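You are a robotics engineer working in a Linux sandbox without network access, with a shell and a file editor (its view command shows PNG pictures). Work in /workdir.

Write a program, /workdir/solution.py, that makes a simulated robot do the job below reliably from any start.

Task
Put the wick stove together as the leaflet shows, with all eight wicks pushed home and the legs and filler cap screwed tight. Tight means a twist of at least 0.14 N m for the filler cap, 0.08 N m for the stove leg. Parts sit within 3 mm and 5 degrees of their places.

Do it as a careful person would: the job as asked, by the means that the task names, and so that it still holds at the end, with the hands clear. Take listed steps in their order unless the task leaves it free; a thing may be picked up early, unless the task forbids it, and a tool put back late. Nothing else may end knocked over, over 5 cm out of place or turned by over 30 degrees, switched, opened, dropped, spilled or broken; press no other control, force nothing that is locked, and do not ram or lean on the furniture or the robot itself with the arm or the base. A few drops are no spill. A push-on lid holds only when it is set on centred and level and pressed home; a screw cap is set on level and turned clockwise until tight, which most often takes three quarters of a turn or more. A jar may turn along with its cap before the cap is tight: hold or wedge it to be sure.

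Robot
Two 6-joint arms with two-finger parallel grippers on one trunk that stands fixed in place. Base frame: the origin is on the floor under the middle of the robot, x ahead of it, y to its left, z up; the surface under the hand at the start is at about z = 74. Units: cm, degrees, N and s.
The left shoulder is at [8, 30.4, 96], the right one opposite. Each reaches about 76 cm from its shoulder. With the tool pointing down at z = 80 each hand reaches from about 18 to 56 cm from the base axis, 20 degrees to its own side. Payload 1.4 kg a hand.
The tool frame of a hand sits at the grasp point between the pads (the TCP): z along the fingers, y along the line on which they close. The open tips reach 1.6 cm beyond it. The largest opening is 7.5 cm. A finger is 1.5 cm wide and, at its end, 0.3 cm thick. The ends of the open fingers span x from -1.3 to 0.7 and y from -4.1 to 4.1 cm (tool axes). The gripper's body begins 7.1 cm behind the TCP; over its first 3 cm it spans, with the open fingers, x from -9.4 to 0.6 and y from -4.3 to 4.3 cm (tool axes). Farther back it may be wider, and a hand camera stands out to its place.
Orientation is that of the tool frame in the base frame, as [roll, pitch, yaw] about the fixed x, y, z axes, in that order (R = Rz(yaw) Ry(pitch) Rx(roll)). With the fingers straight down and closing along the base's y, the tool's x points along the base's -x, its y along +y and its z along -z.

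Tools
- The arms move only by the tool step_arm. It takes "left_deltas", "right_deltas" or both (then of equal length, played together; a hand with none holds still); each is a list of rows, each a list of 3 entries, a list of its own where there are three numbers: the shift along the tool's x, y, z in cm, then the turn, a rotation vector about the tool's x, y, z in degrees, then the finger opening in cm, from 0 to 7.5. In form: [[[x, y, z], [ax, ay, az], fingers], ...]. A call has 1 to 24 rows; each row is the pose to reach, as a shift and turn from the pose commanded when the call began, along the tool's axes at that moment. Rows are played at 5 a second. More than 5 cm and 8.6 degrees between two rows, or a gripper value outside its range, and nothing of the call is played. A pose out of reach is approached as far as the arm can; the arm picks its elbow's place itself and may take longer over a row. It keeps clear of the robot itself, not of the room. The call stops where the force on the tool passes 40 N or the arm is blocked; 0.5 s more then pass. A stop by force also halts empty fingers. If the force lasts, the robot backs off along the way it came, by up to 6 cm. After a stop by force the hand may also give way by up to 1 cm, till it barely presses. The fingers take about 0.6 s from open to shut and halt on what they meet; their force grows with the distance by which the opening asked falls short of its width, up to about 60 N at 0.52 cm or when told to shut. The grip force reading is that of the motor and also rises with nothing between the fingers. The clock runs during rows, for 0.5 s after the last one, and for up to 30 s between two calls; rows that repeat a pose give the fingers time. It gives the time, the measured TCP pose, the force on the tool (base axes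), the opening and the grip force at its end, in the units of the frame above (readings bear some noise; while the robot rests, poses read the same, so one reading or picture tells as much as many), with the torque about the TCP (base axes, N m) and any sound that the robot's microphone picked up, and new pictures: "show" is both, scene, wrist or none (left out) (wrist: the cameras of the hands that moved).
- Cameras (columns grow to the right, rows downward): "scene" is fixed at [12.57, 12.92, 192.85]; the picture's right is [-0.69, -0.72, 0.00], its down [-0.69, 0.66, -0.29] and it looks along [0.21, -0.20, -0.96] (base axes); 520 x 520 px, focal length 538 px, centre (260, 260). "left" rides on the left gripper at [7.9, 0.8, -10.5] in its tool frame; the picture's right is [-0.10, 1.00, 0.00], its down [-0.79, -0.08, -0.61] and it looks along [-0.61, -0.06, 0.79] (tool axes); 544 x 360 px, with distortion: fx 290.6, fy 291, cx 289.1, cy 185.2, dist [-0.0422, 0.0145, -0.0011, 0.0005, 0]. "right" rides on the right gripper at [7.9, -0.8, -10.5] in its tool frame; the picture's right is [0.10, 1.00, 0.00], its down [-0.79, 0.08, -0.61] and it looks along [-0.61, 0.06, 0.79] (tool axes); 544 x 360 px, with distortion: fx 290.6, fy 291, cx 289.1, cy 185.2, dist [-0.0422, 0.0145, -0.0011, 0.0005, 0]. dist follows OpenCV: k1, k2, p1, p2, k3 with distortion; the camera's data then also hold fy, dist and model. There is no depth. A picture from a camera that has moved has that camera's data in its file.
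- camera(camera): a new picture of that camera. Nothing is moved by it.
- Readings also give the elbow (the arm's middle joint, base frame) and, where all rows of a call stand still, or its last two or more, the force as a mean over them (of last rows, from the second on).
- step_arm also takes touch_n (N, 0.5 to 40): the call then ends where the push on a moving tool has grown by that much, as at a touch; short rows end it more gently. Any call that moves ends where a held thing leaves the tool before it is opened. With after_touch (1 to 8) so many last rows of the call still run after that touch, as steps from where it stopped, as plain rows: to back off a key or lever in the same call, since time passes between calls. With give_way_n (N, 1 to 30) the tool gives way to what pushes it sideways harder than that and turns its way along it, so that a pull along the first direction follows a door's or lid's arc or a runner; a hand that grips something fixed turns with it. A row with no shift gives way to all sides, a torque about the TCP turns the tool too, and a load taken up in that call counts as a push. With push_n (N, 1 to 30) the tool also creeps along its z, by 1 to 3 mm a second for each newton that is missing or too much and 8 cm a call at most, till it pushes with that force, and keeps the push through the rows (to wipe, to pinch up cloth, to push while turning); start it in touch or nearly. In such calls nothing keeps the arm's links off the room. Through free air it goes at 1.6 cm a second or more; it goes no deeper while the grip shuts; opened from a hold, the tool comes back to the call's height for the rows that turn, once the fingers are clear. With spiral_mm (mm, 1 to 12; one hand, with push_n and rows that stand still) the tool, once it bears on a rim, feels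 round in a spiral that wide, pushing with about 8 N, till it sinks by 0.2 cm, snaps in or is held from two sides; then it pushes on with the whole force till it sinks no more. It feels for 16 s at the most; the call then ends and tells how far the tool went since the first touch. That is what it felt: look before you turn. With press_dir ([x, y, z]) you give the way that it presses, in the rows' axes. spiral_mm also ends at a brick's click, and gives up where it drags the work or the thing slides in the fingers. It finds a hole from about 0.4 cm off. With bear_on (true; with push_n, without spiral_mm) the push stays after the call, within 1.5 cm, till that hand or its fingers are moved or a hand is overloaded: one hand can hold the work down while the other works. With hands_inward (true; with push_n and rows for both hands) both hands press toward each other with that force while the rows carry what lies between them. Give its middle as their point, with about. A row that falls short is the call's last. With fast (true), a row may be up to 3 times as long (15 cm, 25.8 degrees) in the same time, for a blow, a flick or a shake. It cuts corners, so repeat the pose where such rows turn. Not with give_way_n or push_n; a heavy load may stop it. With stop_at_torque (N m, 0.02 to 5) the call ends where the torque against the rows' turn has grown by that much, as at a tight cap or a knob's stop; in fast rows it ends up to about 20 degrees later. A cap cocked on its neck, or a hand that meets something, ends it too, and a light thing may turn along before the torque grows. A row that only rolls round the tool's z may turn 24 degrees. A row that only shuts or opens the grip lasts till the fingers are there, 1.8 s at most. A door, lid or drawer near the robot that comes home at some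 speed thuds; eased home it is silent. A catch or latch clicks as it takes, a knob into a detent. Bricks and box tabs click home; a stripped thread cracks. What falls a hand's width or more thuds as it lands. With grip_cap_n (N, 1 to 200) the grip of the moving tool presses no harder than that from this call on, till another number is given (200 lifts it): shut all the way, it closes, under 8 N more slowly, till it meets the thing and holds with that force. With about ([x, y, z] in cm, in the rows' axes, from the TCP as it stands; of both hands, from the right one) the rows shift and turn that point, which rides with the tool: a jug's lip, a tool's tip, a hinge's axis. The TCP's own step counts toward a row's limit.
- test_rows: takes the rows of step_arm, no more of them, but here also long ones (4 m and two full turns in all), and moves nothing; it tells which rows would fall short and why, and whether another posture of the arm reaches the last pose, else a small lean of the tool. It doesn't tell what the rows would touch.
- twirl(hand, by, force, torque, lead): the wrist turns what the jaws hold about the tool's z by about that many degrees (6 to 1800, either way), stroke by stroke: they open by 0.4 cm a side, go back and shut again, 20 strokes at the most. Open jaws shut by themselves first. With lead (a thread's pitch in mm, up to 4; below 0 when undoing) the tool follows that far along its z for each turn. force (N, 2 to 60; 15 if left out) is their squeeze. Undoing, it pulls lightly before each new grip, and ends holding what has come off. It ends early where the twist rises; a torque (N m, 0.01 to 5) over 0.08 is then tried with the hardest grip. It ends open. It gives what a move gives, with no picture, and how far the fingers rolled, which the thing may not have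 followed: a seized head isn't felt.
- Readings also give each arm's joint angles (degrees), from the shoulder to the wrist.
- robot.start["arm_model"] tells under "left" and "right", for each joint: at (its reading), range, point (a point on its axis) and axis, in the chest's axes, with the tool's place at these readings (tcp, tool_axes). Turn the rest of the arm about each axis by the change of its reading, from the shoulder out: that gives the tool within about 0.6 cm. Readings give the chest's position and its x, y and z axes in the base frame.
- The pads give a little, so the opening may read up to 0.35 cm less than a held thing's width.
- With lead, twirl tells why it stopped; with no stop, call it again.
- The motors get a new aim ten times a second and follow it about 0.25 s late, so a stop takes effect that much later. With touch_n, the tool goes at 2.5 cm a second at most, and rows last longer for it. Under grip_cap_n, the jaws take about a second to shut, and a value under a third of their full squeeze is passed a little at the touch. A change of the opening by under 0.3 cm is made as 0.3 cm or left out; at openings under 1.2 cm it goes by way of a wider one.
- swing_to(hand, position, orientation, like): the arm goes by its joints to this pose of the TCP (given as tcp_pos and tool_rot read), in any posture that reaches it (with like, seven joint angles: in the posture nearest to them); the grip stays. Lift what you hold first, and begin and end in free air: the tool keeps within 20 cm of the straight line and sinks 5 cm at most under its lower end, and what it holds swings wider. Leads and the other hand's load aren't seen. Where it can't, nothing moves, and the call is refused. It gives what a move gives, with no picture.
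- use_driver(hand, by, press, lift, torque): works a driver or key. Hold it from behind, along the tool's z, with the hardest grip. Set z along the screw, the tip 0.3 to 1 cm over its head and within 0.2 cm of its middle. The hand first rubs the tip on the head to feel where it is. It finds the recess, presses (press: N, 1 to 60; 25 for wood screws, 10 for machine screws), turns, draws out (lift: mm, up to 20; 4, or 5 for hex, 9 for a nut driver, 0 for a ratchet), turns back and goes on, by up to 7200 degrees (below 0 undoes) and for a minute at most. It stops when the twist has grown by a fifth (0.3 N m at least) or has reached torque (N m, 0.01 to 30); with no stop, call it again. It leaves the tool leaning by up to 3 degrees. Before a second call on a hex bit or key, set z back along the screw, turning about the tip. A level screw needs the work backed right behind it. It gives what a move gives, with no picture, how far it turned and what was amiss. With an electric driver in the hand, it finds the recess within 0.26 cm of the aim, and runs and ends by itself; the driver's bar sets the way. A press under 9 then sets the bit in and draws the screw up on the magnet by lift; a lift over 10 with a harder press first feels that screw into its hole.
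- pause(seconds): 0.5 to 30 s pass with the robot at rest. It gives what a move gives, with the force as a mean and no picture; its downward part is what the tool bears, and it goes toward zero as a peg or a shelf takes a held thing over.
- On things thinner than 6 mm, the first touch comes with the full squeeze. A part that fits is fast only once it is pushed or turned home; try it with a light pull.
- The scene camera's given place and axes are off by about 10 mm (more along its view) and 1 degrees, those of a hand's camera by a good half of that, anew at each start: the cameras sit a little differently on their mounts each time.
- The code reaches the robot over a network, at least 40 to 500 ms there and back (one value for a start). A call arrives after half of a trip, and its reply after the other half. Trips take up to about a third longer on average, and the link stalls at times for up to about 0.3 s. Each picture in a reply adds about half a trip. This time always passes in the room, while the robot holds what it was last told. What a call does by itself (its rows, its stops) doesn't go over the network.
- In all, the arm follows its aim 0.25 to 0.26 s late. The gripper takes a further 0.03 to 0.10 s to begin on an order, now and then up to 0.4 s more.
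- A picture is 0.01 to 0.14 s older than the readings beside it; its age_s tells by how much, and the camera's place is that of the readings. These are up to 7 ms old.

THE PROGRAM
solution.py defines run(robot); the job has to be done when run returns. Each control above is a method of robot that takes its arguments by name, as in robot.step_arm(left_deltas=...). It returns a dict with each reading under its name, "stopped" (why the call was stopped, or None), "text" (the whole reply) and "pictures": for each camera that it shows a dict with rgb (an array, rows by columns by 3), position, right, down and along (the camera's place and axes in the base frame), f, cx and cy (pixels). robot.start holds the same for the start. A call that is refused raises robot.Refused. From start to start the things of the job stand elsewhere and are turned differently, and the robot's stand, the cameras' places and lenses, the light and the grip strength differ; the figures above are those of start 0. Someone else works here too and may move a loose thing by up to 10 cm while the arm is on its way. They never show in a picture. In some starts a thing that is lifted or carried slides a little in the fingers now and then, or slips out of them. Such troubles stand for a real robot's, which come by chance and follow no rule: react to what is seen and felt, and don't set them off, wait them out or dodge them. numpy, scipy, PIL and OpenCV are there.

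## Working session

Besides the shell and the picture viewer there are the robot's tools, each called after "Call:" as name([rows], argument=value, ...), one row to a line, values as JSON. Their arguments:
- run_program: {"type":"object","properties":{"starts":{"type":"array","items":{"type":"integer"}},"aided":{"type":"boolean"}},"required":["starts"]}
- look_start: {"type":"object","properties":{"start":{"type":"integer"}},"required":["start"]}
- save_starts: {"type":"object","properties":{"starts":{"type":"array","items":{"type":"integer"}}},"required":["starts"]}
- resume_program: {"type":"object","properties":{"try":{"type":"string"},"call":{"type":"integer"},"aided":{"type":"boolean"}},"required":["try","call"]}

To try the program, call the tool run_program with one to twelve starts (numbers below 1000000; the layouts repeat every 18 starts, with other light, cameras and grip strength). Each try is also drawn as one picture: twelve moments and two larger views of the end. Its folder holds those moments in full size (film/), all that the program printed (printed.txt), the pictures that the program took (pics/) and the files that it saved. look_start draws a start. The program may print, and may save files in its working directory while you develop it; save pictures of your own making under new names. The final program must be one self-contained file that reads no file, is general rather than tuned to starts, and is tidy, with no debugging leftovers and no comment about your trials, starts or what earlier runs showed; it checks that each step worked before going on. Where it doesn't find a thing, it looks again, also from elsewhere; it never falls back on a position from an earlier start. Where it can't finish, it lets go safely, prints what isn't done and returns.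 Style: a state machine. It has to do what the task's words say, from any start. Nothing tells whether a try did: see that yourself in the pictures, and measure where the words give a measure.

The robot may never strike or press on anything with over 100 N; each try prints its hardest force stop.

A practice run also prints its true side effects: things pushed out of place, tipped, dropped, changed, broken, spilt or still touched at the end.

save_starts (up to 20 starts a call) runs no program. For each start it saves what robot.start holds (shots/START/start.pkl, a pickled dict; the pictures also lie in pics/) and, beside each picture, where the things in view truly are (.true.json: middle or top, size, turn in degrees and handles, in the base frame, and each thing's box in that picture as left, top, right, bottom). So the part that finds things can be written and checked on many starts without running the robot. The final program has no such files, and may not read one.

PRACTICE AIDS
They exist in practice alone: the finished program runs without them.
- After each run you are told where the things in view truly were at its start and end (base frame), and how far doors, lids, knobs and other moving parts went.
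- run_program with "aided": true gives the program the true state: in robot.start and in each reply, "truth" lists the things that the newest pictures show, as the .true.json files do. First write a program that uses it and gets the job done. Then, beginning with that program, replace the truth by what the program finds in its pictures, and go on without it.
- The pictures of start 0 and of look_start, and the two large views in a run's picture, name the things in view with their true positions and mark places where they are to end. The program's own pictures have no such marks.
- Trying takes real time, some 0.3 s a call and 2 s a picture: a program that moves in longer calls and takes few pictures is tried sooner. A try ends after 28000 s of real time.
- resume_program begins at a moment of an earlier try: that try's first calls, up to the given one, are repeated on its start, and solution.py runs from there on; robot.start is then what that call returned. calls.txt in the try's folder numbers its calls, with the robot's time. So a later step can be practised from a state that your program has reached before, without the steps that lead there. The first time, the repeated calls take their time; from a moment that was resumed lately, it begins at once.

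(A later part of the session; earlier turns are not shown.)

```bash
cd /workdir && ls && wc -l src/* dev/*.py
```

```text
dev
pics
runs
shots
solution.py
src
start0
   193 src/10_geometry.py
   472 src/20_vision.py
   225 src/25_parts.py
   212 src/30_hands.py
   132 src/35_room.py
   278 src/40_looking.py
    82 dev/base.py
     6 dev/build.py
    17 dev/e1.py
    28 dev/e2.py
    45 dev/e3.py
    25 dev/e4.py
    83 dev/fit0.py
    24 dev/fits.py
    20 dev/geo.py
    83 dev/hooks.py
    71 dev/lib.py
    12 dev/mont.py
   206 dev/old_50.py
    19 dev/show.py
    12 dev/summ.py
    43 dev/surv.py
    30 dev/t_err.py
    25 dev/t_err2.py
    37 dev/t_fing.py
    33 dev/t_fing2.py
    25 dev/t_margins.py
     7 dev/t_parts.py
    34 dev/t_parts2.py
    18 dev/t_parts3.py
    19 dev/t_rest.py
    42 dev/t_tank.py
    13 dev/t_tank2.py
    15 dev/t_tank3.py
    83 dev/x0.py
    56 dev/x1.py
    17 dev/x2.py
     8 dev/x3.py
  2750 total
```

```bash
cd /workdir && grep -E "THING|EV|Trace|Error" runs/018_start7/log.txt | cut -c1-220 | head -70
```

```text
   EV tank 1 0.38@49,10 0.12@52,10 0.10@46,7 0.10@46,10 0.1s
   EV board of the ring 22 0.75@48,35 0.50@43,35 0.46@40,35 0.43@53,35 3.1s
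   EV board of the wicks 22 0.42@49,-22 0.29@42,-22 0.28@48,-9 0.27@48,-16 1.7s
   EV leaflet 22 0.76@70,6 0.66@70,14 0.63@70,1 0.62@70,9 6.6s
   EV casing 22 0.60@58,-34 0.22@57,-37 0.21@61,-36 0.18@56,-32 0.6s
   EV wide sleeve 22 0.42@58,-20 0.22@55,-18 0.20@39,60 0.20@67,-27 2.6s
   EV narrow sleeve 22 0.67@46,-8 0.23@57,28 0.20@45,33 0.19@33,-14 2.4s
   EV flame spreader 22 0.48@44,-20 0.27@30,7 0.18@33,8 0.10@44,-17 0.5s
   EV leg 22 0.45@36,39 0.33@41,-25 0.30@36,45 0.27@27,16 1.3s
   EV top ring 22 0.47@54,35 0.16@57,35 0.15@53,38 0.14@55,32 1.4s
   EV filler cap 22 0.70@31,7 0.04@30,4 0.03@30,10 0.02@42,-34 0.3s
   EV pan rest 22 0.59@36,-40 0.54@45,-39 0.29@37,-1 0.28@51,-47 11.2s
   EV pan rest 22 0.69@37,-4 0.30@50,-48 0.28@46,-39 0.24@47,-47 15.0s
THING tank [48.78  8.33 79.  ] 0 6
THING board of the ring [48.62 35.13 74.5 ] 0 1
THING board of the wicks [ 48.58 -22.28  74.5 ] 0 0
THING leaflet [70.36  6.04 89.3 ] 0 3
THING rack [ 34.59 -21.94  76.75] 0 0
THING wick [34.67 -9.69 80.2 ] 0 0
THING wick [ 34.64 -13.19  80.2 ] 0 0
THING wick [ 34.62 -16.69  80.2 ] 0 0
THING wick [ 34.6  -20.19  80.2 ] 0 0
THING wick [ 34.57 -23.69  80.2 ] 0 0
THING wick [ 34.55 -27.19  80.2 ] 0 0
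THING wick [ 34.53 -30.69  80.2 ] 0 0
THING wick [ 34.5  -34.19  80.2 ] 0 0
THING casing [ 58.37 -34.11  80.96] 2 0
THING wide sleeve [ 57.95 -19.93  79.62] 0 0
THING narrow sleeve [46.63 -8.43 78.31] 2 0
THING flame spreader [ 43.57 -20.35  76.12] 0 0
THING leg [36.12 39.18 81.93] 0 0
THING leg [ 41.44 -26.28  81.47] 0 0
THING leg [36.03 44.94 82.01] 0 0
THING top ring [53.65 35.18 76.91] 1 1
THING filler cap [30.77  7.29 74.8 ] 0 0
THING pan rest [36.95 -4.21 74.36] 90 -175
THING pan rest [ 36.64 -40.3   75.09] 0 6
THING pan rest [ 44.88 -39.15  75.41] 1 101
```

```bash
cd /workdir && cat src/10_geometry.py src/30_hands.py
```

```text
"""Puts a wick stove together with two arms, guided by the cameras on their hands.

Every part is a small 3D model whose edges are fitted to the pictures. The tank serves as the
target on which the arms are calibrated, and each part is steered onto its seat by eye.
Units: cm, degrees, N. Poses are 4 x 4 matrices in the robot's base frame.
"""
import copy
import heapq
import itertools

import cv2
import numpy as np
from scipy.optimize import least_squares
from scipy.spatial.distance import cdist
from scipy.spatial.transform import Rotation

# ---------------------------------------------------------------------------------------------
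# Poses
# ---------------------------------------------------------------------------------------------

UP = np.array([0.0, 0.0, 1.0])
TABLE = 74.0
BOARD = 75.0


def sind(a):
    return np.sin(np.radians(a))


def cosd(a):
    return np.cos(np.radians(a))


def heading(v):
    return float(np.degrees(np.arctan2(v[1], v[0])))


def wrap(angle, period=360.0):
    return (angle + period / 2) % period - period / 2


def norm(v):
    return np.linalg.norm(v, axis=-1)


def unit(v):
    v = np.asarray(v, float)
    return v / np.maximum(norm(v), 1e-9)[..., None]


def rot_x(a):
    c, s = cosd(a), sind(a)
    return np.array([[1, 0, 0], [0, c, -s], [0, s, c]])


def rot_y(a):
    c, s = cosd(a), sind(a)
    return np.array([[c, 0, s], [0, 1, 0], [-s, 0, c]])


def rot_z(a):
    c, s = cosd(a), sind(a)
    return np.array([[c, -s, 0], [s, c, 0], [0, 0, 1]])


def from_rotvec(w):
    return cv2.Rodrigues(np.radians(np.asarray(w, float)))[0]


def to_rotvec(R):
    return Rotation.from_matrix(R[:3, :3]).as_rotvec(degrees=True)


def turn_onto(a, b):
    """The smallest rotation that takes direction a to direction b."""
    axis = np.cross(a, b)
    return from_rotvec(unit(axis) * np.degrees(np.arctan2(norm(axis), np.dot(a, b))))


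def pose(p=(0, 0, 0), R=None):
    T = np.eye(4)
    T[:3, 3] = p
    if R is not None:
        T[:3, :3] = R
    return T


def inverse(T):
    return pose(-T[:3, :3].T @ T[:3, 3], T[:3, :3].T)


def apply(T, X):
    return np.asarray(X, float) @ T[:3, :3].T + T[:3, 3]


def about(point, R):
    """The motion that turns by R about a point."""
    point = np.asarray(point, float)
    return pose(point - R @ point, R)


def shifted(T, by):
    return pose(by) @ T


def raised(T, by):
    return shifted(T, by * UP)


def between(A, B, share):
    turn = to_rotvec(B[:3, :3] @ A[:3, :3].T)
    return pose(A[:3, 3] + share * (B[:3, 3] - A[:3, 3]), from_rotvec(share * turn) @ A[:3, :3])


def gap(A, B):
    """Distance and angle between two poses."""
    return float(norm(A[:3, 3] - B[:3, 3])), float(norm(to_rotvec(A[:3, :3] @ B[:3, :3].T)))


def tilt(T):
    return float(np.degrees(np.arccos(np.clip(T[2, 2], -1, 1))))


def polar(radius, angle, z=0.0):
    return np.array([radius * cosd(angle), radius * sind(angle), z])


FINGERS_DOWN = np.diag([-1.0, 1.0, -1.0])


def tool_rotation(yaw, pitch=0.0):
    """The tool looking towards yaw, its fingers leaning forward by pitch and closing level."""
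    return rot_z(yaw) @ rot_y(-pitch) @ FINGERS_DOWN


# ---------------------------------------------------------------------------------------------
# Arm kinematics
# ---------------------------------------------------------------------------------------------

MIRROR = {"right": 1.0, "left": -1.0}
UPPER_ARM, FOREARM, ELBOW_BEND, WRIST_LINK = 26.40, 25.22, 13.76, 7.44
WRIST_IN_TOOL = np.array([-4.41, 0.0, -16.59])
JOINT_LOW = np.array([-148.0, -88.0, 2.0, -88.0, 2.0, -118.0])
JOINT_HIGH = np.array([173.0, 118.0, 175.0, 88.0, 178.0, 118.0])


def arm_root(side):
    return np.array([6.0, -30.0 * MIRROR[side], 96.0])


def bearing(side, point):
    return heading(np.asarray(point[:2]) - arm_root(side)[:2])


def arm_points(side, q):
    """Shoulder, elbow, end of the forearm and wrist centre for the joint angles q."""
    slopes = np.array([q[1], q[1] + q[2] - ELBOW_BEND, q[1] + q[2] + q[3]])
    lengths = np.array([UPPER_ARM, FOREARM, WRIST_LINK])
    out = 2.0 + np.r_[0.0, np.cumsum(lengths * sind(slopes))]
    height = np.r_[0.0, np.cumsum(lengths * cosd(slopes))]
    yaw = MIRROR[side] * q[0]
    return arm_root(side) + np.stack([out * cosd(yaw), out * sind(yaw), height], 1)


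def forward(side, q):
    m = MIRROR[side]
    R = (rot_z(m * q[0]) @ rot_y(q[1] + q[2] + q[3] - 180) @ rot_x(m * (90 - q[4]))
         @ rot_z(-m * q[5]) @ FINGERS_DOWN)
    return pose(arm_points(side, q)[3] - R @ WRIST_IN_TOOL, R)


def backward(side, T):
    """Joint angles for a tool pose, and their leeway in degrees (below 0: out of reach)."""
    m = MIRROR[side]
    wrist = apply(T, WRIST_IN_TOOL) - arm_root(side)
    yaw = heading(wrist)
    M = rot_z(-yaw) @ T[:3, :3] @ FINGERS_DOWN
    slope = 180 + np.degrees(np.arctan2(M[0, 2], M[2, 2]))
    lean = np.degrees(np.arcsin(np.clip(-M[1, 2], -1, 1)))
    roll = np.degrees(np.arctan2(M[1, 0], M[1, 1]))
    out = np.hypot(wrist[0], wrist[1]) - 2.0 - WRIST_LINK * sind(slope)
    height = wrist[2] - WRIST_LINK * cosd(slope)
    span = np.hypot(out, height)
    cosine = (span ** 2 - UPPER_ARM ** 2 - FOREARM ** 2) / (2 * UPPER_ARM * FOREARM)
    bend = np.degrees(np.arccos(np.clip(cosine, -1, 1)))
    shoulder = np.degrees(np.arctan2(out, height)
                          - np.arctan2(FOREARM * sind(bend), UPPER_ARM + FOREARM * cosd(bend)))
    elbow = bend + ELBOW_BEND
    q = np.array([m * yaw, shoulder, elbow, slope - shoulder - elbow, 90 - m * lean, -m * roll])
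    stretch = 5.0 * (UPPER_ARM + FOREARM - 0.3 - span)
    return q, float(min((q - JOINT_LOW).min(), (JOINT_HIGH - q).min(), stretch))


# ---------------------------------------------------------------------------------------------
# The hands
# ---------------------------------------------------------------------------------------------


class Trouble(Exception):
    """A step did not work out."""


class Link:
    """The robot, and the newest of its readings."""

    def __init__(self, robot):
        self.robot, self.state = robot, dict(robot.start)

    def call(self, control, **arguments):
        try:
            reply = getattr(self.robot, control)(**arguments)
        except self.robot.Refused as refusal:
            raise Trouble(f"{control} was refused: {refusal}") from refusal
        self.state.update(reply)
        return reply

    def picture(self, camera):
        return self.call("camera", camera=camera)["pictures"][camera]


STIFFNESS = 22.0  # N for each cm by which the aim lies beyond what the tool touches

# An arm's errors: six joint offsets, the sag of three joints, and the tool's shift and turn.
USUAL_ERRORS = np.array([0, 0, 0, 0, 0, 0, 0.3, 0.15, 0.35, 0.1, 0, -0.2, 0, 0, 0], float)
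ERROR_SPREAD = np.array([1, 1.2, 0.9, 2, 1.6, 1.6, 0.7, 0.25, 0.25, 0.15, 0.12, 0.15, 0.3, 0.3, 0.3])


def true_pose(side, read, errors):
    """Where the tool is when it reads as given."""
    q = backward(side, read)[0]
    out = norm((np.vstack([arm_points(side, q), read[:3, 3]]) - arm_root(side))[:, :2])
    hand = 0.6 * out[3] + 0.4 * out[4]
    levers = np.array([(out[1] + out[2] + 2 * hand) / 100 - 1,
                       (0.3 * out[2] + 0.7 * hand - out[1]) / 25 - 1, (hand - out[2]) / 10])
    bent = q + errors[:6] + np.r_[0, errors[6:9] * levers, 0, 0]
    return forward(side, bent) @ inverse(forward(side, q)) @ read @ pose(errors[9:12], from_rotvec(errors[12:]))


TRUNK = Solid([(6, y, 0, 7.2, 80, 99.6) for y in (-30, 30)], [((-15, -43.8, 81.8), (17.2, 43.8, 85.7))])
HAND_CORNERS = np.array([(6.9, 0, -11.8, 2.3), (-4.4, 0, -16.6, 3.6), (0, 0, 0, 3.2)]
                        + [(x, y, -5.7, 1.7) for x in (-1.0, -7.7) for y in (-4.2, 4.2)])


def trunk_gap(T):
    """How far a hand at this pose is from where the robot guards its own trunk."""
    if T[0, 3] > 40:
        return 9.0
    return (TRUNK.distance(apply(T, HAND_CORNERS[:, :3])) - HAND_CORNERS[:, 3]).min()


def line(A, B, step=1.0, turn=4.0):
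    """Poses along the straight way from A to B, without A."""
    distance, angle = gap(A, B)
    count = int(max(1, np.ceil(distance / step), np.ceil(angle / turn)))
    return [between(A, B, k / count) for k in range(1, count + 1)]


class Hand:
    """One arm with its gripper and camera. It is steered by true poses, not by readings."""

    def __init__(self, link, side):
        self.link, self.side = link, side
        self.errors = USUAL_ERRORS.copy()
        self.mount = inverse(self.read) @ stated_camera(link.state["pictures"][side])
        self.aim, self.asked = self.read, WIDEST
        self.load, self.hold, self.held_width = None, None, 0.0

    @property
    def read(self):
        turn = Rotation.from_euler("xyz", self.link.state[self.side + "_tool_rot"], degrees=True)
        return pose(self.link.state[self.side + "_tcp_pos"], turn.as_matrix())

    @property
    def tool(self):
        return true_pose(self.side, self.read, self.errors)

    @property
    def opening(self):
        return self.link.state[self.side + "_opening"]

    @property
    def force(self):
        return np.array(self.link.state[self.side + "_force"])

    def reading_for(self, T):
        read = T
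        for _ in range(2):
            read = T @ inverse(true_pose(self.side, read, self.errors)) @ read
        return read

    def joints_for(self, T):
        read = self.reading_for(T)
        q, leeway = backward(self.side, read)
        return q, min(leeway, 4 * trunk_gap(read))

    def pose_for(self, q):
        return true_pose(self.side, forward(self.side, q), self.errors)

    def shot(self):
        picture, tool = self.link.picture(self.side), self.tool
        shot = Shot(picture, tool @ self.mount, gripper_bodies(tool, self.opening))
        shot.taken = self, self.read, self.opening
        return shot

    def send(self, aims, **options):
        rows = []
        for aim in aims:
            delta = inverse(self.aim) @ aim
            rows.append([delta[:3, 3].tolist(), to_rotvec(delta).tolist(), float(self.asked)])
        if "push_n" in options:
            options["press_dir"] = (-self.aim[2, :3]).tolist()
        reply = self.link.call("step_arm", **{self.side + "_deltas": rows}, **options)
        if "push_n" in options and not reply["stopped"]:
            self.aim = raised(self.read, -options["push_n"] / STIFFNESS)
        else:
            self.aim = self.read if reply["stopped"] else aims[-1]
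        if self.load:
            self.load.T = self.tool @ self.hold
        return reply["stopped"]

    def follow(self, path, step=4.0, turn=8.0, rest=0, **options):
        """Runs through the poses, at most a step and a turn in a row. Tells why it stopped."""
        fine = [self.aim]
        for T in path:
            fine += line(fine[-1], self.reading_for(T), step / 4, turn / 4)
        aims = [self.aim]
        for here, ahead in zip(fine[1:], fine[2:]):
            distance, angle = gap(aims[-1], ahead)
            if distance > step or angle > turn:
                aims.append(here)
        aims = aims[1:] + [fine[-1]] * (1 + rest)
        for first in range(0, len(aims), 24):
            stopped = self.send(aims[first:first + 24], **options)
            if stopped:
                return stopped
        return None

    def settle(self, T, size=0.25):
        """Shakes the joints' friction off with a level wiggle that dies away on the pose."""
        aim, way = self.reading_for(T), polar(size, bearing(self.side, T[:3, 3]) + 40)
        approach = line(self.aim, aim, 2.0)[:-1]
        return self.send(approach + [shifted(aim, share * way) for share in (1, -0.8, 0.55, -0.3, 0.1, 0)])

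    def glide(self, path, step=4.0, within=0.3):
        """Runs through free air and comes to rest on the last pose."""
        stopped = self.follow(path, step, rest=1)
        for attempt in range(3):
            self.check_load()
            distance, angle = gap(self.tool, path[-1])
            if stopped or distance > 3 or angle > 8:
                raise Trouble(f"the {self.side} arm was held up: {stopped}")
            if distance < within and angle < 6 * within:
                return
            if attempt:
                self.aim = self.read
            stopped = self.settle(path[-1])

    def grip(self, opening, **options):
        self.asked = float(np.clip(opening, 0, WIDEST))
        self.send([self.aim], **options)
        return self.opening

    def check_load(self):
        if self.load and self.opening < 0.5 * self.held_width:
            thing, self.load = self.load, None
            thing.lost = True
            raise Trouble(f"the {thing.kind.name} slipped out of the fingers")

    def find_mount(self, shots):
        """Finds how the camera sits on the gripper, from the open fingers in its pictures."""
        views = [shot.from_pose(self.mount, ()) for shot in shots]
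        *fingers, palm = gripper_bodies(np.eye(4), WIDEST)
        outcome = match(views, fingers, [0.45, 0.45, 0.45, 0.4, 0.4, 0.4], 0.8, 8, pose(self.mount[:3, 3]),
                        others=[palm], jump=24, reaches=(10, 6, 4, 3, 2, 2))
        if outcome.good(0.6):
            self.mount = inverse(outcome.motion) @ self.mount
        return outcome.good(0.6)


def reposed(shot):
    """A shot, with its camera placed by what is now known of the arm."""
    hand, read, opening = shot.taken
    tool = true_pose(hand.side, read, hand.errors)
    return shot.from_pose(tool @ hand.mount, gripper_bodies(tool, opening))


def calibrate(hands, sightings, tank):
    """Finds the arms' errors and the tank's pose from (hand, reading, tank in its camera)."""
    def unpack(x):
        errors = dict(zip(hands, USUAL_ERRORS + x[3:].reshape(2, -1) * ERROR_SPREAD))
        return tank @ pose((x[0], x[1], 0), rot_z(x[2])), errors

    def misfit(x):
        T, errors = unpack(x)
        parts = [x[:3] / (3, 3, 6), x[3:]]
        for hand, read, seen in sightings:
            off = inverse(raised(T, 8)) @ true_pose(hand.side, read, errors[hand]) @ hand.mount @ seen
            parts += [apply(off, 8 * UP) / 0.15, to_rotvec(off) / 0.3]
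        return np.concatenate(parts)

    start = np.zeros(3 + 2 * len(USUAL_ERRORS))
    T, errors = unpack(least_squares(misfit, start, loss="soft_l1", f_scale=2, max_nfev=12, ftol=1e-3).x)
    for hand in hands:
        hand.errors = errors[hand]
    return T
```

```bash
cd /workdir && cat src/20_vision.py
```

```text
# ---------------------------------------------------------------------------------------------
# Shapes and their edges in a picture
# ---------------------------------------------------------------------------------------------

# Materials. At an edge, the one listed first tells which change of colour to look for.
# Cast iron shows light where it faces up, and dark elsewhere.
(FINGER, HOLE, COTTON, RED, GREEN, BRASS, PAPER, LIP, BORE, INSIDE, LIT, IRON, MESH, STEEL, WOOD,
 NOTHING, CAST) = range(17)
CONTRAST = {FINGER: (-0.5, -0.5, -0.5), HOLE: (-0.6, -0.4, 0.0), COTTON: (-0.7, -0.2, 1.5),
            RED: (0.6, -1.0, 0.0), GREEN: (-1.0, 0.9, 0.0), BRASS: (0.45, 0.35, -1.0),
            PAPER: (0.3, 0.3, 0.3), LIP: (0.4, 0.4, 0.4), INSIDE: (-0.4, -0.4, -0.2),
            LIT: (0.6, -1.8, 1.3), IRON: (-0.5, -0.5, 0.0), MESH: (-0.4, -0.4, -0.2),
            WOOD: (1.0, -0.3, -0.7), (GREEN, BRASS): (-1.0, 0.5, 0.5), (LIT, IRON): (0.4, 0.4, 0.4),
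            (COTTON, GREEN): (1.0, -0.9, 0.3), (COTTON, BRASS): (-0.45, -0.35, 1.0)}
BRIGHT_LINE = (0.0, 0.0, 0.0, 1.0)

# Colours, as ranges of log(red / green), log(blue / green) and log(brightness) against the table's.
COLOURS = {COTTON: ((0.045, 0.21), (-0.15, 0.14), (-0.45, 2)), LIP: ((0.04, 0.17), (-0.09, 0.16), (-0.6, 2)),
           LIT: ((0.04, 0.18), (0.015, 0.17), (-0.8, 0.45)), IRON: ((0.035, 0.19), (0.0, 0.18), (-3, -0.2)),
           BRASS: ((0.1, 0.6), (-2, -0.55), (-3, 2)), RED: ((0.55, 3), (-0.6, 0.2), (-3, 2)),
           GREEN: ((-2, -0.2), (-0.45, 0.05), (-3, 2)), WOOD: ((0.17, 0.45), (-0.48, -0.16), (-3, 2))}
COMMON_TINTS = np.array([(0, 0), (0.28, -0.29), (0.09, 0.07)])  # table, wood and grey
TABLE_TINT = np.array([-0.08, -0.07])


def contrast_table():
    table = np.zeros((NOTHING + 1, NOTHING + 1, 4), np.float32)
    for a, b in itertools.combinations(range(NOTHING + 1), 2):
        table[a, b, :3] = CONTRAST.get((a, b), CONTRAST.get(a, 0.0))
        table[b, a] = -table[a, b]
    return table


EDGE_CONTRAST = contrast_table()


class Shape:
    """Turned surfaces with axes along z, and flat faces, each of some material."""

    def __init__(self, step=0.3):
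        self.step = step
        self.cones = np.zeros((0, 8))
        self.triangles = np.zeros((0, 3, 3))
        self.triangle_material = np.zeros(0, int)
        self.creases = np.zeros((0, 6))
        self.glints = np.zeros((0, 6))

    def circle(self, radius, z, at=(0, 0)):
        count = int(np.clip(2 * np.pi * radius / self.step, 14, 100))
        a = np.arange(count) * 360.0 / count
        return np.stack([at[0] + radius * cosd(a), at[1] + radius * sind(a), z + 0 * a,
                         -sind(a), cosd(a), 0 * a], 1)

    def bead(self, radius, z):
        """Adds a rolled rim, which shows as a bright line."""
        self.glints = np.vstack([self.glints, self.circle(radius, z)])
        return self

    def turned(self, profile, material, at=(0, 0), inner=None, creased=True):
        """Adds the surface of a profile of (radius, z), listed from the foot up and inwards."""
        for (r0, z0), (r1, z1) in zip(profile, profile[1:]):
            z1 += 1e-3 * (z0 == z1)
            row = [at[0], at[1], r0, z0, r1, z1, material, material if inner is None else inner]
            self.cones = np.vstack([self.cones, row])
        self.creases = np.vstack([self.creases] + [self.circle(r, z, at) for r, z in profile if r and creased])
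        return self

    def face(self, corners, material):
        """Adds a flat face; all of it must be in sight from its first corner."""
        P = np.array(corners, float)
        fan = [[P[0], P[i], P[i + 1]] for i in range(1, len(P) - 1)]
        self.triangles = np.concatenate([self.triangles, fan])
        self.triangle_material = np.r_[self.triangle_material, [material] * len(fan)]
        for a, b in zip(P, np.roll(P, -1, 0)):
            count = int(np.clip(round(norm(b - a) / self.step), 1, 40))
            share = (np.arange(count)[:, None] + 0.5) / count
            line = np.c_[a + share * (b - a), np.tile(unit(b - a), (count, 1))]
            self.creases = np.vstack([self.creases, line])
        self.creases = self.creases[np.unique(self.creases[:, :3].round(3), axis=0, return_index=True)[1]]
        return self

    def loft(self, sections, material):
        """Adds the solid that joins cross-sections with equally many corners."""
        self.face(sections[0], material).face(sections[-1], material)
        for A, B in zip(sections, sections[1:]):
            for i in range(len(A)):
                self.face([A[i - 1], A[i], B[i], B[i - 1]], material)
        return self

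    def box(self, low, high, material, T=np.eye(4)):
        plan = [(low[0], low[1]), (high[0], low[1]), (high[0], high[1]), (low[0], high[1])]
        return self.loft([apply(T, [(x, y, z) for x, y in plan]) for z in (low[2], high[2])], material)

    def cast(self, eye, rays, up):
        """Distance to, and material of, what each ray meets first."""
        depths, materials = [np.full((len(rays), 1), 1e6)], [np.full((len(rays), 1), NOTHING)]
        if len(self.cones):
            cx, cy, r0, z0, r1, z1, outer, inner = self.cones.T
            slope = (r1 - r0) / (z1 - z0)
            ox, oy, r = eye[0] - cx, eye[1] - cy, r0 + slope * (eye[2] - z0)
            dx, dy, dz = rays[:, :1], rays[:, 1:2], rays[:, 2:]
            a = dx * dx + dy * dy - (slope * dz) ** 2
            b = ox * dx + oy * dy - r * slope * dz
            square = b * b - a * (ox * ox + oy * oy - r * r)
            root = np.sqrt(np.maximum(square, 0))
            for sign, material in ((-1, outer), (1, inner)):
                t = (sign * root - b) / a
                z = eye[2] + t * dz
                depths.append(np.where((square > 0) & (t > 0) & ((z - z0) * (z - z1) <= 0), t, np.inf))
                materials.append(np.broadcast_to(material.astype(int), t.shape))
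        if len(self.triangles):
            V = self.triangles - eye
            normals = np.cross(V, np.roll(V, -1, 1))
            volume = (V[:, 0] * normals[:, 1]).sum(1)
            sides = np.einsum("rk,tek->ert", rays, normals * np.sign(volume)[:, None, None])
            depths.append(np.where(sides.min(0) >= 0, np.abs(volume) / (sides.sum(0) + 1e-12), np.inf))
            shade = np.where(np.abs(unit(normals.sum(1)) @ up) > 0.7, LIT, IRON)
            material = np.where(self.triangle_material == CAST, shade, self.triangle_material)
            materials.append(np.broadcast_to(material, depths[-1].shape))
        depths, materials = np.hstack(depths), np.hstack(materials)
        first = np.arange(len(rays)), depths.argmin(1)
        return depths[first], materials[first]

    def outline(self, eye):
        """Points and directions of all glints, all creases and the turned surfaces' flanks."""
        lines = [self.glints, self.creases]
        for cx, cy, r0, z0, r1, z1, _, _ in self.cones:
            count = int(abs(z1 - z0) / self.step)
            slope = (r1 - r0) / (z1 - z0)
            cosine = (r0 + slope * (eye[2] - z0)) / np.hypot(eye[0] - cx, eye[1] - cy)
            if count == 0 or abs(cosine) >= 1:
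                continue
            share = (np.arange(count)[:, None] + 0.5) / count
            for sign in (-1, 1):
                a = heading(eye - (cx, cy, 0)) + sign * np.degrees(np.arccos(cosine))
                foot, top = polar(r0, a, z0), polar(r1, a, z1)
                lines.append(np.c_[(cx, cy, 0) + foot + share * (top - foot),
                                   np.tile(unit(top - foot), (count, 1))])
        lines = np.vstack(lines)
        return lines[:, :3], lines[:, 3:]


class Body:
    """A shape at a pose."""

    def __init__(self, shape, T):
        self.shape, self.T = shape, T

    @property
    def place(self):
        return self.T[:3, 3]

    def cast(self, eye, rays):
        return self.shape.cast(apply(inverse(self.T), eye), rays @ self.T[:3, :3], self.T[2, :3])


class Shot:
    """A picture, the pose T of its camera, and the robot's own parts that show in it."""

    def __init__(self, picture, T, fingers):
        self.rgb = cv2.GaussianBlur(np.asarray(picture["rgb"], np.float32), (0, 0), 0.7)
        self.focal = np.array([picture["f"], picture.get("fy", picture["f"])], float)
        self.centre = np.array([picture["cx"], picture["cy"]], float)
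        self.lens = np.array(picture.get("dist", np.zeros(5)), float)
        self.size = np.array(self.rgb.shape[1::-1])
        self.T = T
        self.fingers = [(f.shape, inverse(self.T) @ f.T) for f in fingers]
        light = cv2.GaussianBlur(self.rgb.mean(2), (0, 0), 4)[..., None] + 40
        self.slopes = [cv2.Sobel(self.rgb, cv2.CV_32F, *d) * 20 / light for d in ((1, 0), (0, 1))]
        self.relief = self.rgb.min(2) * 100 / light[..., 0]
        self.tints, self.maps = balanced_tints(self.rgb), {}

    @property
    def eye(self):
        return self.T[:3, 3]

    def from_pose(self, T, fingers=None):
        """The same picture with its camera at another pose."""
        shot = copy.copy(self)
        shot.T = T
        if fingers is not None:
            shot.fingers = [(f.shape, inverse(T) @ f.T) for f in fingers]
        return shot

    def own_parts(self):
        return [Body(shape, self.T @ T) for shape, T in self.fingers]

    def project(self, X):
        Y = apply(inverse(self.T), X)
        depth = np.maximum(Y[..., 2], 0.1)
        x, y = Y[..., 0] / depth, Y[..., 1] / depth
        k1, k2, p1, p2, _ = self.lens
        r2 = x * x + y * y
        gain = 1 + k1 * r2 + k2 * r2 * r2
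        bent = np.stack([x * gain + 2 * p1 * x * y + p2 * (r2 + 2 * x * x),
                         y * gain + 2 * p2 * x * y + p1 * (r2 + 2 * y * y)], -1)
        return bent * self.focal + self.centre

    def rays(self, pixels):
        flat = (np.asarray(pixels, float).reshape(-1, 1, 2) - self.centre) / self.focal
        flat = cv2.undistortPoints(flat, np.eye(3), self.lens)[:, 0] if len(flat) else flat[:, 0]
        return unit(np.c_[flat, np.ones(len(flat))]) @ self.T[:3, :3].T

    def shows(self, pixels, margin=3):
        return ((pixels > margin) & (pixels < self.size - 1 - margin)).all(-1)

    def likeness(self, material):
        """How far each pixel has the material's colour, from 0 to 1."""
        if material not in self.maps:
            low, high = np.array(COLOURS[material], np.float32).T
            inside = np.minimum(self.tints - low, high - self.tints) / np.float32((0.04, 0.04, 0.2))
            self.maps[material] = np.clip(0.5 + inside.min(2), 0, 1)
        return self.maps[material]

    def beside_fingers(self):
        """1 for the pixels that do not show the camera's own gripper."""
        if FINGER not in self.maps:
            pixels = np.stack(np.meshgrid(*(np.arange(2, n, 4) for n in self.size)), -1)
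            free = cast_all(self.own_parts(), self.eye, self.rays(pixels))[1] == NOTHING
            free = cv2.erode(free.reshape(pixels.shape[:2]).astype(np.float32), np.ones((3, 3), np.uint8))
            self.maps[FINGER] = cv2.resize(free, self.size, interpolation=cv2.INTER_NEAREST)
        return self.maps[FINGER]

    def uncovered(self, hulls):
        """1 for the pixels that show neither the gripper nor one of the hulls (sets of points)."""
        free = self.beside_fingers().copy()
        for points in hulls:
            points = points[apply(inverse(self.T), points)[:, 2] > 2]
            if len(points) > 2:
                corners = cv2.convexHull(np.clip(self.project(points), -3000, 3000).astype(np.int32))
                cv2.fillConvexPoly(free, corners, 0)
                cv2.polylines(free, [corners], True, 0, 5)
        return free

    def beside_cloth(self):
        """1 for the pixels that show no blue checked cloth."""
        blue = (self.tints[..., 1] > 0.22).astype(np.float32)
        return 1 - cv2.morphologyEx(cv2.medianBlur(blue, 3), cv2.MORPH_CLOSE, np.ones((29, 29), np.uint8))

    def sight(self, points, free):
        """How well each of a grid of points can be made out, from 0 to 1."""
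        pixels, distance = self.project(points), norm(points - self.eye)
        clear = (sample(free, pixels) > 0.5) & self.shows(pixels, 10) & (distance < FARTHEST)
        return clear * np.minimum(1, 32 / distance) ** 2

    def edge_strength(self, pixels, normals, contrast):
        """How well the picture at pixels [edge, trial] shows each edge's change of colour."""
        sx, sy = (sample(s, pixels) for s in self.slopes)
        across = sx * normals[:, None, :1] + sy * normals[:, None, 1:]
        known = np.abs(contrast).sum(1)[:, None] > 0
        strength = np.where(known, (across * contrast[:, None, :3]).sum(-1), 0.6 * norm(across))
        glint = contrast[:, 3] > 0
        if glint.any():
            a, b, c = (sample(self.relief, pixels[glint] + d * normals[glint, None]) for d in (-2, 0, 2))
            strength[glint] = b - 0.5 * (a + c) - 0.25 * np.abs(a - c)
        return strength


def balanced_tints(rgb):
    """The colours of a picture, freed of the camera's cast and gain."""
    logs = np.log(rgb + 8)
    tints = np.stack([logs[..., 0] - logs[..., 1], logs[..., 2] - logs[..., 1], logs.mean(2)], 2)
    some = tints[::8, ::8].reshape(-1, 3)
    casts = TABLE_TINT + np.array(list(itertools.product(np.arange(-0.06, 0.061, 0.015), repeat=2)))
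    near = np.stack([np.exp(-(cdist(casts + tint, some[:, :2]) / 0.025) ** 2) for tint in COMMON_TINTS])
    best = np.sqrt(near.mean(2)).sum(0).argmax()
    weights = near[:2, best].sum(0) + 1e-6
    return tints - np.float32([*casts[best], np.average(some[:, 2], weights=weights)])


def stated_camera(picture):
    U, _, Vt = np.linalg.svd(np.stack([picture["right"], picture["down"], picture["along"]], 1))
    return pose(picture["position"], U @ Vt)


def sample(image, pixels):
    """Image values at pixels [n, m, 2]; 0 outside the image."""
    pixels = np.clip(pixels, -9, 9999).astype(np.float32)
    return cv2.remap(image, pixels[..., 0], pixels[..., 1], cv2.INTER_LINEAR)


def cast_all(bodies, eye, rays):
    depths, materials = (np.array(v) for v in zip(*[b.cast(eye, rays) for b in bodies]))
    first = depths.argmin(0), np.arange(len(rays))
    return depths[first], materials[first]


class Edges:
    """The points at which some bodies should show an edge in a shot."""

    def __init__(self, shot, bodies, others=()):
        self.shot = shot
        scene = [*bodies, *others, *shot.own_parts()]
        outlines = [(b.T, *b.shape.outline(apply(inverse(b.T), shot.eye))) for b in bodies]
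        X = np.vstack([apply(T, points) for T, points, _ in outlines])
        along = np.vstack([directions @ T[:3, :3].T for T, _, directions in outlines])
        glint = np.concatenate([np.arange(len(o[1])) < len(b.shape.glints) for b, o in zip(bodies, outlines)])
        keep = shot.shows(shot.project(X))
        X, along, glint = X[keep], along[keep], glint[keep]
        keep = cast_all(scene, shot.eye, unit(X - shot.eye))[0] > norm(X - shot.eye) - 0.06
        X, along, glint = X[keep], along[keep], glint[keep]
        pixels = shot.project(X)
        normals = unit((shot.project(X + 0.01 * along) - pixels)[:, ::-1] * (1, -1))
        probes = pixels + np.array([-1.6, -0.1, 0.1, 1.6])[:, None, None] * normals
        m = cast_all(scene, shot.eye, shot.rays(probes))[1].reshape(4, -1)
        keep = (m[0] == m[1]) & (m[2] == m[3]) & (m[1] != m[2]) | glint
        if shot.fingers:
            keep &= m.min(0) != FINGER
        self.X, self.normals, self.sides = X[keep], normals[keep], m[1:3].T[keep]
        self.contrast = np.where(glint[:, None], BRIGHT_LINE, EDGE_CONTRAST[m[2], m[1]])[keep]

    def __len__(self):
        return len(self.X)

    def thinned(self, count):
        keep = np.unique(np.linspace(0, len(self) - 1, min(count, len(self))).astype(int))
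        self.X, self.normals, self.sides, self.contrast = (
            values[keep] for values in (self.X, self.normals, self.sides, self.contrast))
        return self

    def scores(self, pixels):
        """Mean clipped edge strength for trial places pixels [edge, trial]."""
        return np.clip(self.shot.edge_strength(pixels, self.normals, self.contrast), -10, 25).mean(0)

    def colour_scores(self, pixels, material, likeness):
        """How far the material's colour lies on its side of the outline, and only there."""
        side = np.diff((self.sides == material).astype(int))[:, 0]
        step = 1.8 * (side[:, None] * self.normals)[side != 0, None]
        if len(step) == 0:
            return np.zeros(pixels.shape[1])
        inner, outer = (sample(likeness, pixels[side != 0] + d) for d in (step, -1.5 * step))
        return (inner - outer).mean(0)

    def best_shift(self, reach):
        """The shift of the whole outline in the picture that matches best."""
        steps = np.arange(-reach, reach + 1, 2.0 if reach > 12 else 1.0)
        shifts = np.stack(np.meshgrid(steps, steps), -1).reshape(-1, 2)
        few = copy.copy(self).thinned(120)
        scores = few.scores(self.shot.project(few.X)[:, None] + shifts)
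        return shifts[np.argmax(scores * (1 - 0.1 * (norm(shifts) / reach) ** 2))]

    def search(self, pixels, reach):
        """The strongest edge near each of the pixels along its normal: place and strength."""
        steps = np.arange(-reach - 0.5, reach + 0.51, 0.5)
        trials = pixels[:, None] + steps[:, None] * self.normals[:, None]
        strength = self.shot.edge_strength(trials, self.normals, self.contrast)
        i = np.clip((strength * np.exp(-0.5 * (steps / reach) ** 2)).argmax(1), 1, len(steps) - 2)
        a, b, c = (strength[np.arange(len(i)), i + k] for k in (-1, 0, 1))
        offset = steps[i] + 0.5 * np.clip(0.5 * (a - c) / np.minimum(a - 2 * b + c, -1e-6), -1, 1)
        return pixels + offset[:, None] * self.normals, b


class Fit:
    """The outcome of a fit: the motion that it made, and how well the edges then agree."""

    def __init__(self, motion, agreement, points):
        self.motion, self.agreement, self.points = motion, agreement, points

    def good(self, agreement=0.5, points=15):
        return self.agreement >= agreement and self.points >= points


def fit(shots, bodies, spread, others=(), frame=None, jump=0, reaches=(5, 3.5, 2.5, 2, 2)):
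    """Moves the bodies together till their edges lie on those in the shots.

    spread: how far they may be off, as three shifts along and three turns about frame's axes.
    jump: how far off they may be in the pictures, in pixels, if more than the first reach.
    """
    frame = pose(bodies[0].place) if frame is None else frame
    start = [b.T for b in bodies]
    spread, x = np.asarray(spread, float), np.zeros(6)
    motion, agreement, count = np.eye(4), 0.0, 0
    for turn, reach in enumerate(reaches):
        if turn in (0, 1, 3):
            sets = [e for e in (Edges(s, bodies, others) for s in shots) if len(e) >= 4]
            local = [apply(inverse(motion @ frame), e.X) for e in sets]
        if not sets:
            return Fit(motion, 0.0, 0)
        targets, weights = [], []
        for e, P in zip(sets, local):
            shift = e.best_shift(jump) if jump and turn == 0 else 0.0
            found, strength = e.search(e.shot.project(apply(motion @ frame, P)) + shift, reach)
            targets.append(found)
            weights.append(np.clip((strength - 2) / 10, 0, 1) / max(1.0, len(e) / 60))
        weights = np.concatenate(weights)
        for inner in range(4):
            F = motion @ frame
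            rows, errors = [], []
            for e, P, found in zip(sets, local, targets):
                X = apply(F, P)
                pixels = e.shot.project(X)
                pull = np.stack([((e.shot.project(X + 0.01 * axis) - pixels) * e.normals).sum(1) / 0.01
                                 for axis in F[:3, :3].T], 1)
                rows.append(np.c_[pull, np.radians(np.cross(P, pull))])
                errors.append(((found - pixels) * e.normals).sum(1))
            J, errors = np.vstack(rows), np.concatenate(errors)
            tolerance = max(0.8, reach / 4) + (jump if turn == inner == 0 else 0)
            w = weights / (1 + (errors / tolerance) ** 2) / 0.7 ** 2
            x += np.linalg.solve(J.T @ (J * w[:, None]) + np.diag(spread ** -2),
                                 J.T @ (w * errors) - x / spread ** 2)
            motion = frame @ pose(x[:3], from_rotvec(x[3:])) @ inverse(frame)
        for b, T in zip(bodies, start):
            b.T = motion @ T
        count = len(errors)
        agreement = float(np.mean((np.abs(errors) < 1.2) & (weights > 0.25 * weights.max())))
    return Fit(motion, agreement, count)


def match(shots, bodies, spread, enough=0.7, tries=5, frame=None, **options):
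    """Fits from several starting poses within the spread and keeps the best outcome."""
    frame = pose(bodies[0].place) if frame is None else frame
    start, best = [b.T for b in bodies], Fit(np.eye(4), -1.0, 0)
    chance = np.random.default_rng(1)
    for attempt in range(tries):
        x = chance.uniform(-1, 1, 6) * spread * (attempt > 0)
        nudge = frame @ pose(x[:3], from_rotvec(x[3:])) @ inverse(frame)
        for b, T in zip(bodies, start):
            b.T = nudge @ T
        outcome = fit(shots, bodies, spread, frame=nudge @ frame, **options)
        if outcome.agreement > best.agreement:
            best = Fit(outcome.motion @ nudge, outcome.agreement, outcome.points)
        if best.agreement >= enough:
            break
    for b, T in zip(bodies, start):
        b.T = best.motion @ T
    return best



SCAN_STEP, SCAN_TILE, FARTHEST = 0.3, 20, 65.0


def grid(low, high):
    x, y = (np.arange(a, b, SCAN_STEP) for a, b in zip(low[:2], high[:2]))
    return np.stack(np.meshgrid(x, y, [TABLE], indexing="ij"), -1)[:, :, 0]


class Sketch:
    """What is looked for in a search: a shape in some postures, a point on it and its colour there."""

    def __init__(self, shape, mark, colour=None, turns=(0,), posture=np.eye(4), least=0.3):
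        self.shape, self.mark, self.colour, self.least = shape, np.array(mark, float), colour, least
        self.postures = [pose(R=rot_z(a)) @ posture for a in turns]

    def scan(self, shot, likeness, posture, places, wanted):
        """How well a shot shows the sketch at those of a grid of places that are wanted."""
        scores = np.zeros(places.shape[:2], np.float32)
        bare = shot.from_pose(shot.T, ())
        for i, j in itertools.product(*(range(0, n, SCAN_TILE) for n in places.shape[:2])):
            part = np.s_[i:i + SCAN_TILE, j:j + SCAN_TILE]
            if wanted[part].any():
                spots = places[part][wanted[part]]
                edges = Edges(bare, [Body(self.shape, shifted(posture, spots.mean(0)))]).thinned(40)
                if len(edges) >= 8:
                    pixels = shot.project(edges.X[:, None] + (spots - spots.mean(0)))
                    sharp = np.clip(edges.scores(pixels) / 12, 0, 1)
                    fitting = sharp if self.colour is None else edges.colour_scores(pixels, self.colour, likeness)
                    scores[part][wanted[part]] = np.sqrt(sharp * np.maximum(fitting, 0))
        return cv2.dilate(scores, np.ones((5, 5), np.uint8))

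    def evidence(self, shots, places, hulls):
        """How well the shots together show each posture at each of the places, from 0 to 1."""
        total, count = np.zeros((len(self.postures), *places.shape[:2])), np.zeros(places.shape[:2])
        marks = places + apply(self.postures[0], self.mark)
        for shot in shots:
            free = shot.uncovered(hulls) * shot.beside_cloth()
            sight = shot.sight(marks, free)
            likeness = free if self.colour is None else free * shot.likeness(self.colour)
            wanted = sight * sample(cv2.dilate(likeness, np.ones((3, 3), np.uint8)), shot.project(marks)) > 0.1
            total += [sight * self.scan(shot, likeness, posture, places, wanted) for posture in self.postures]
            count += sight
        return np.array([cv2.GaussianBlur(t / (count + 0.5), (0, 0), 1) for t in total])
```

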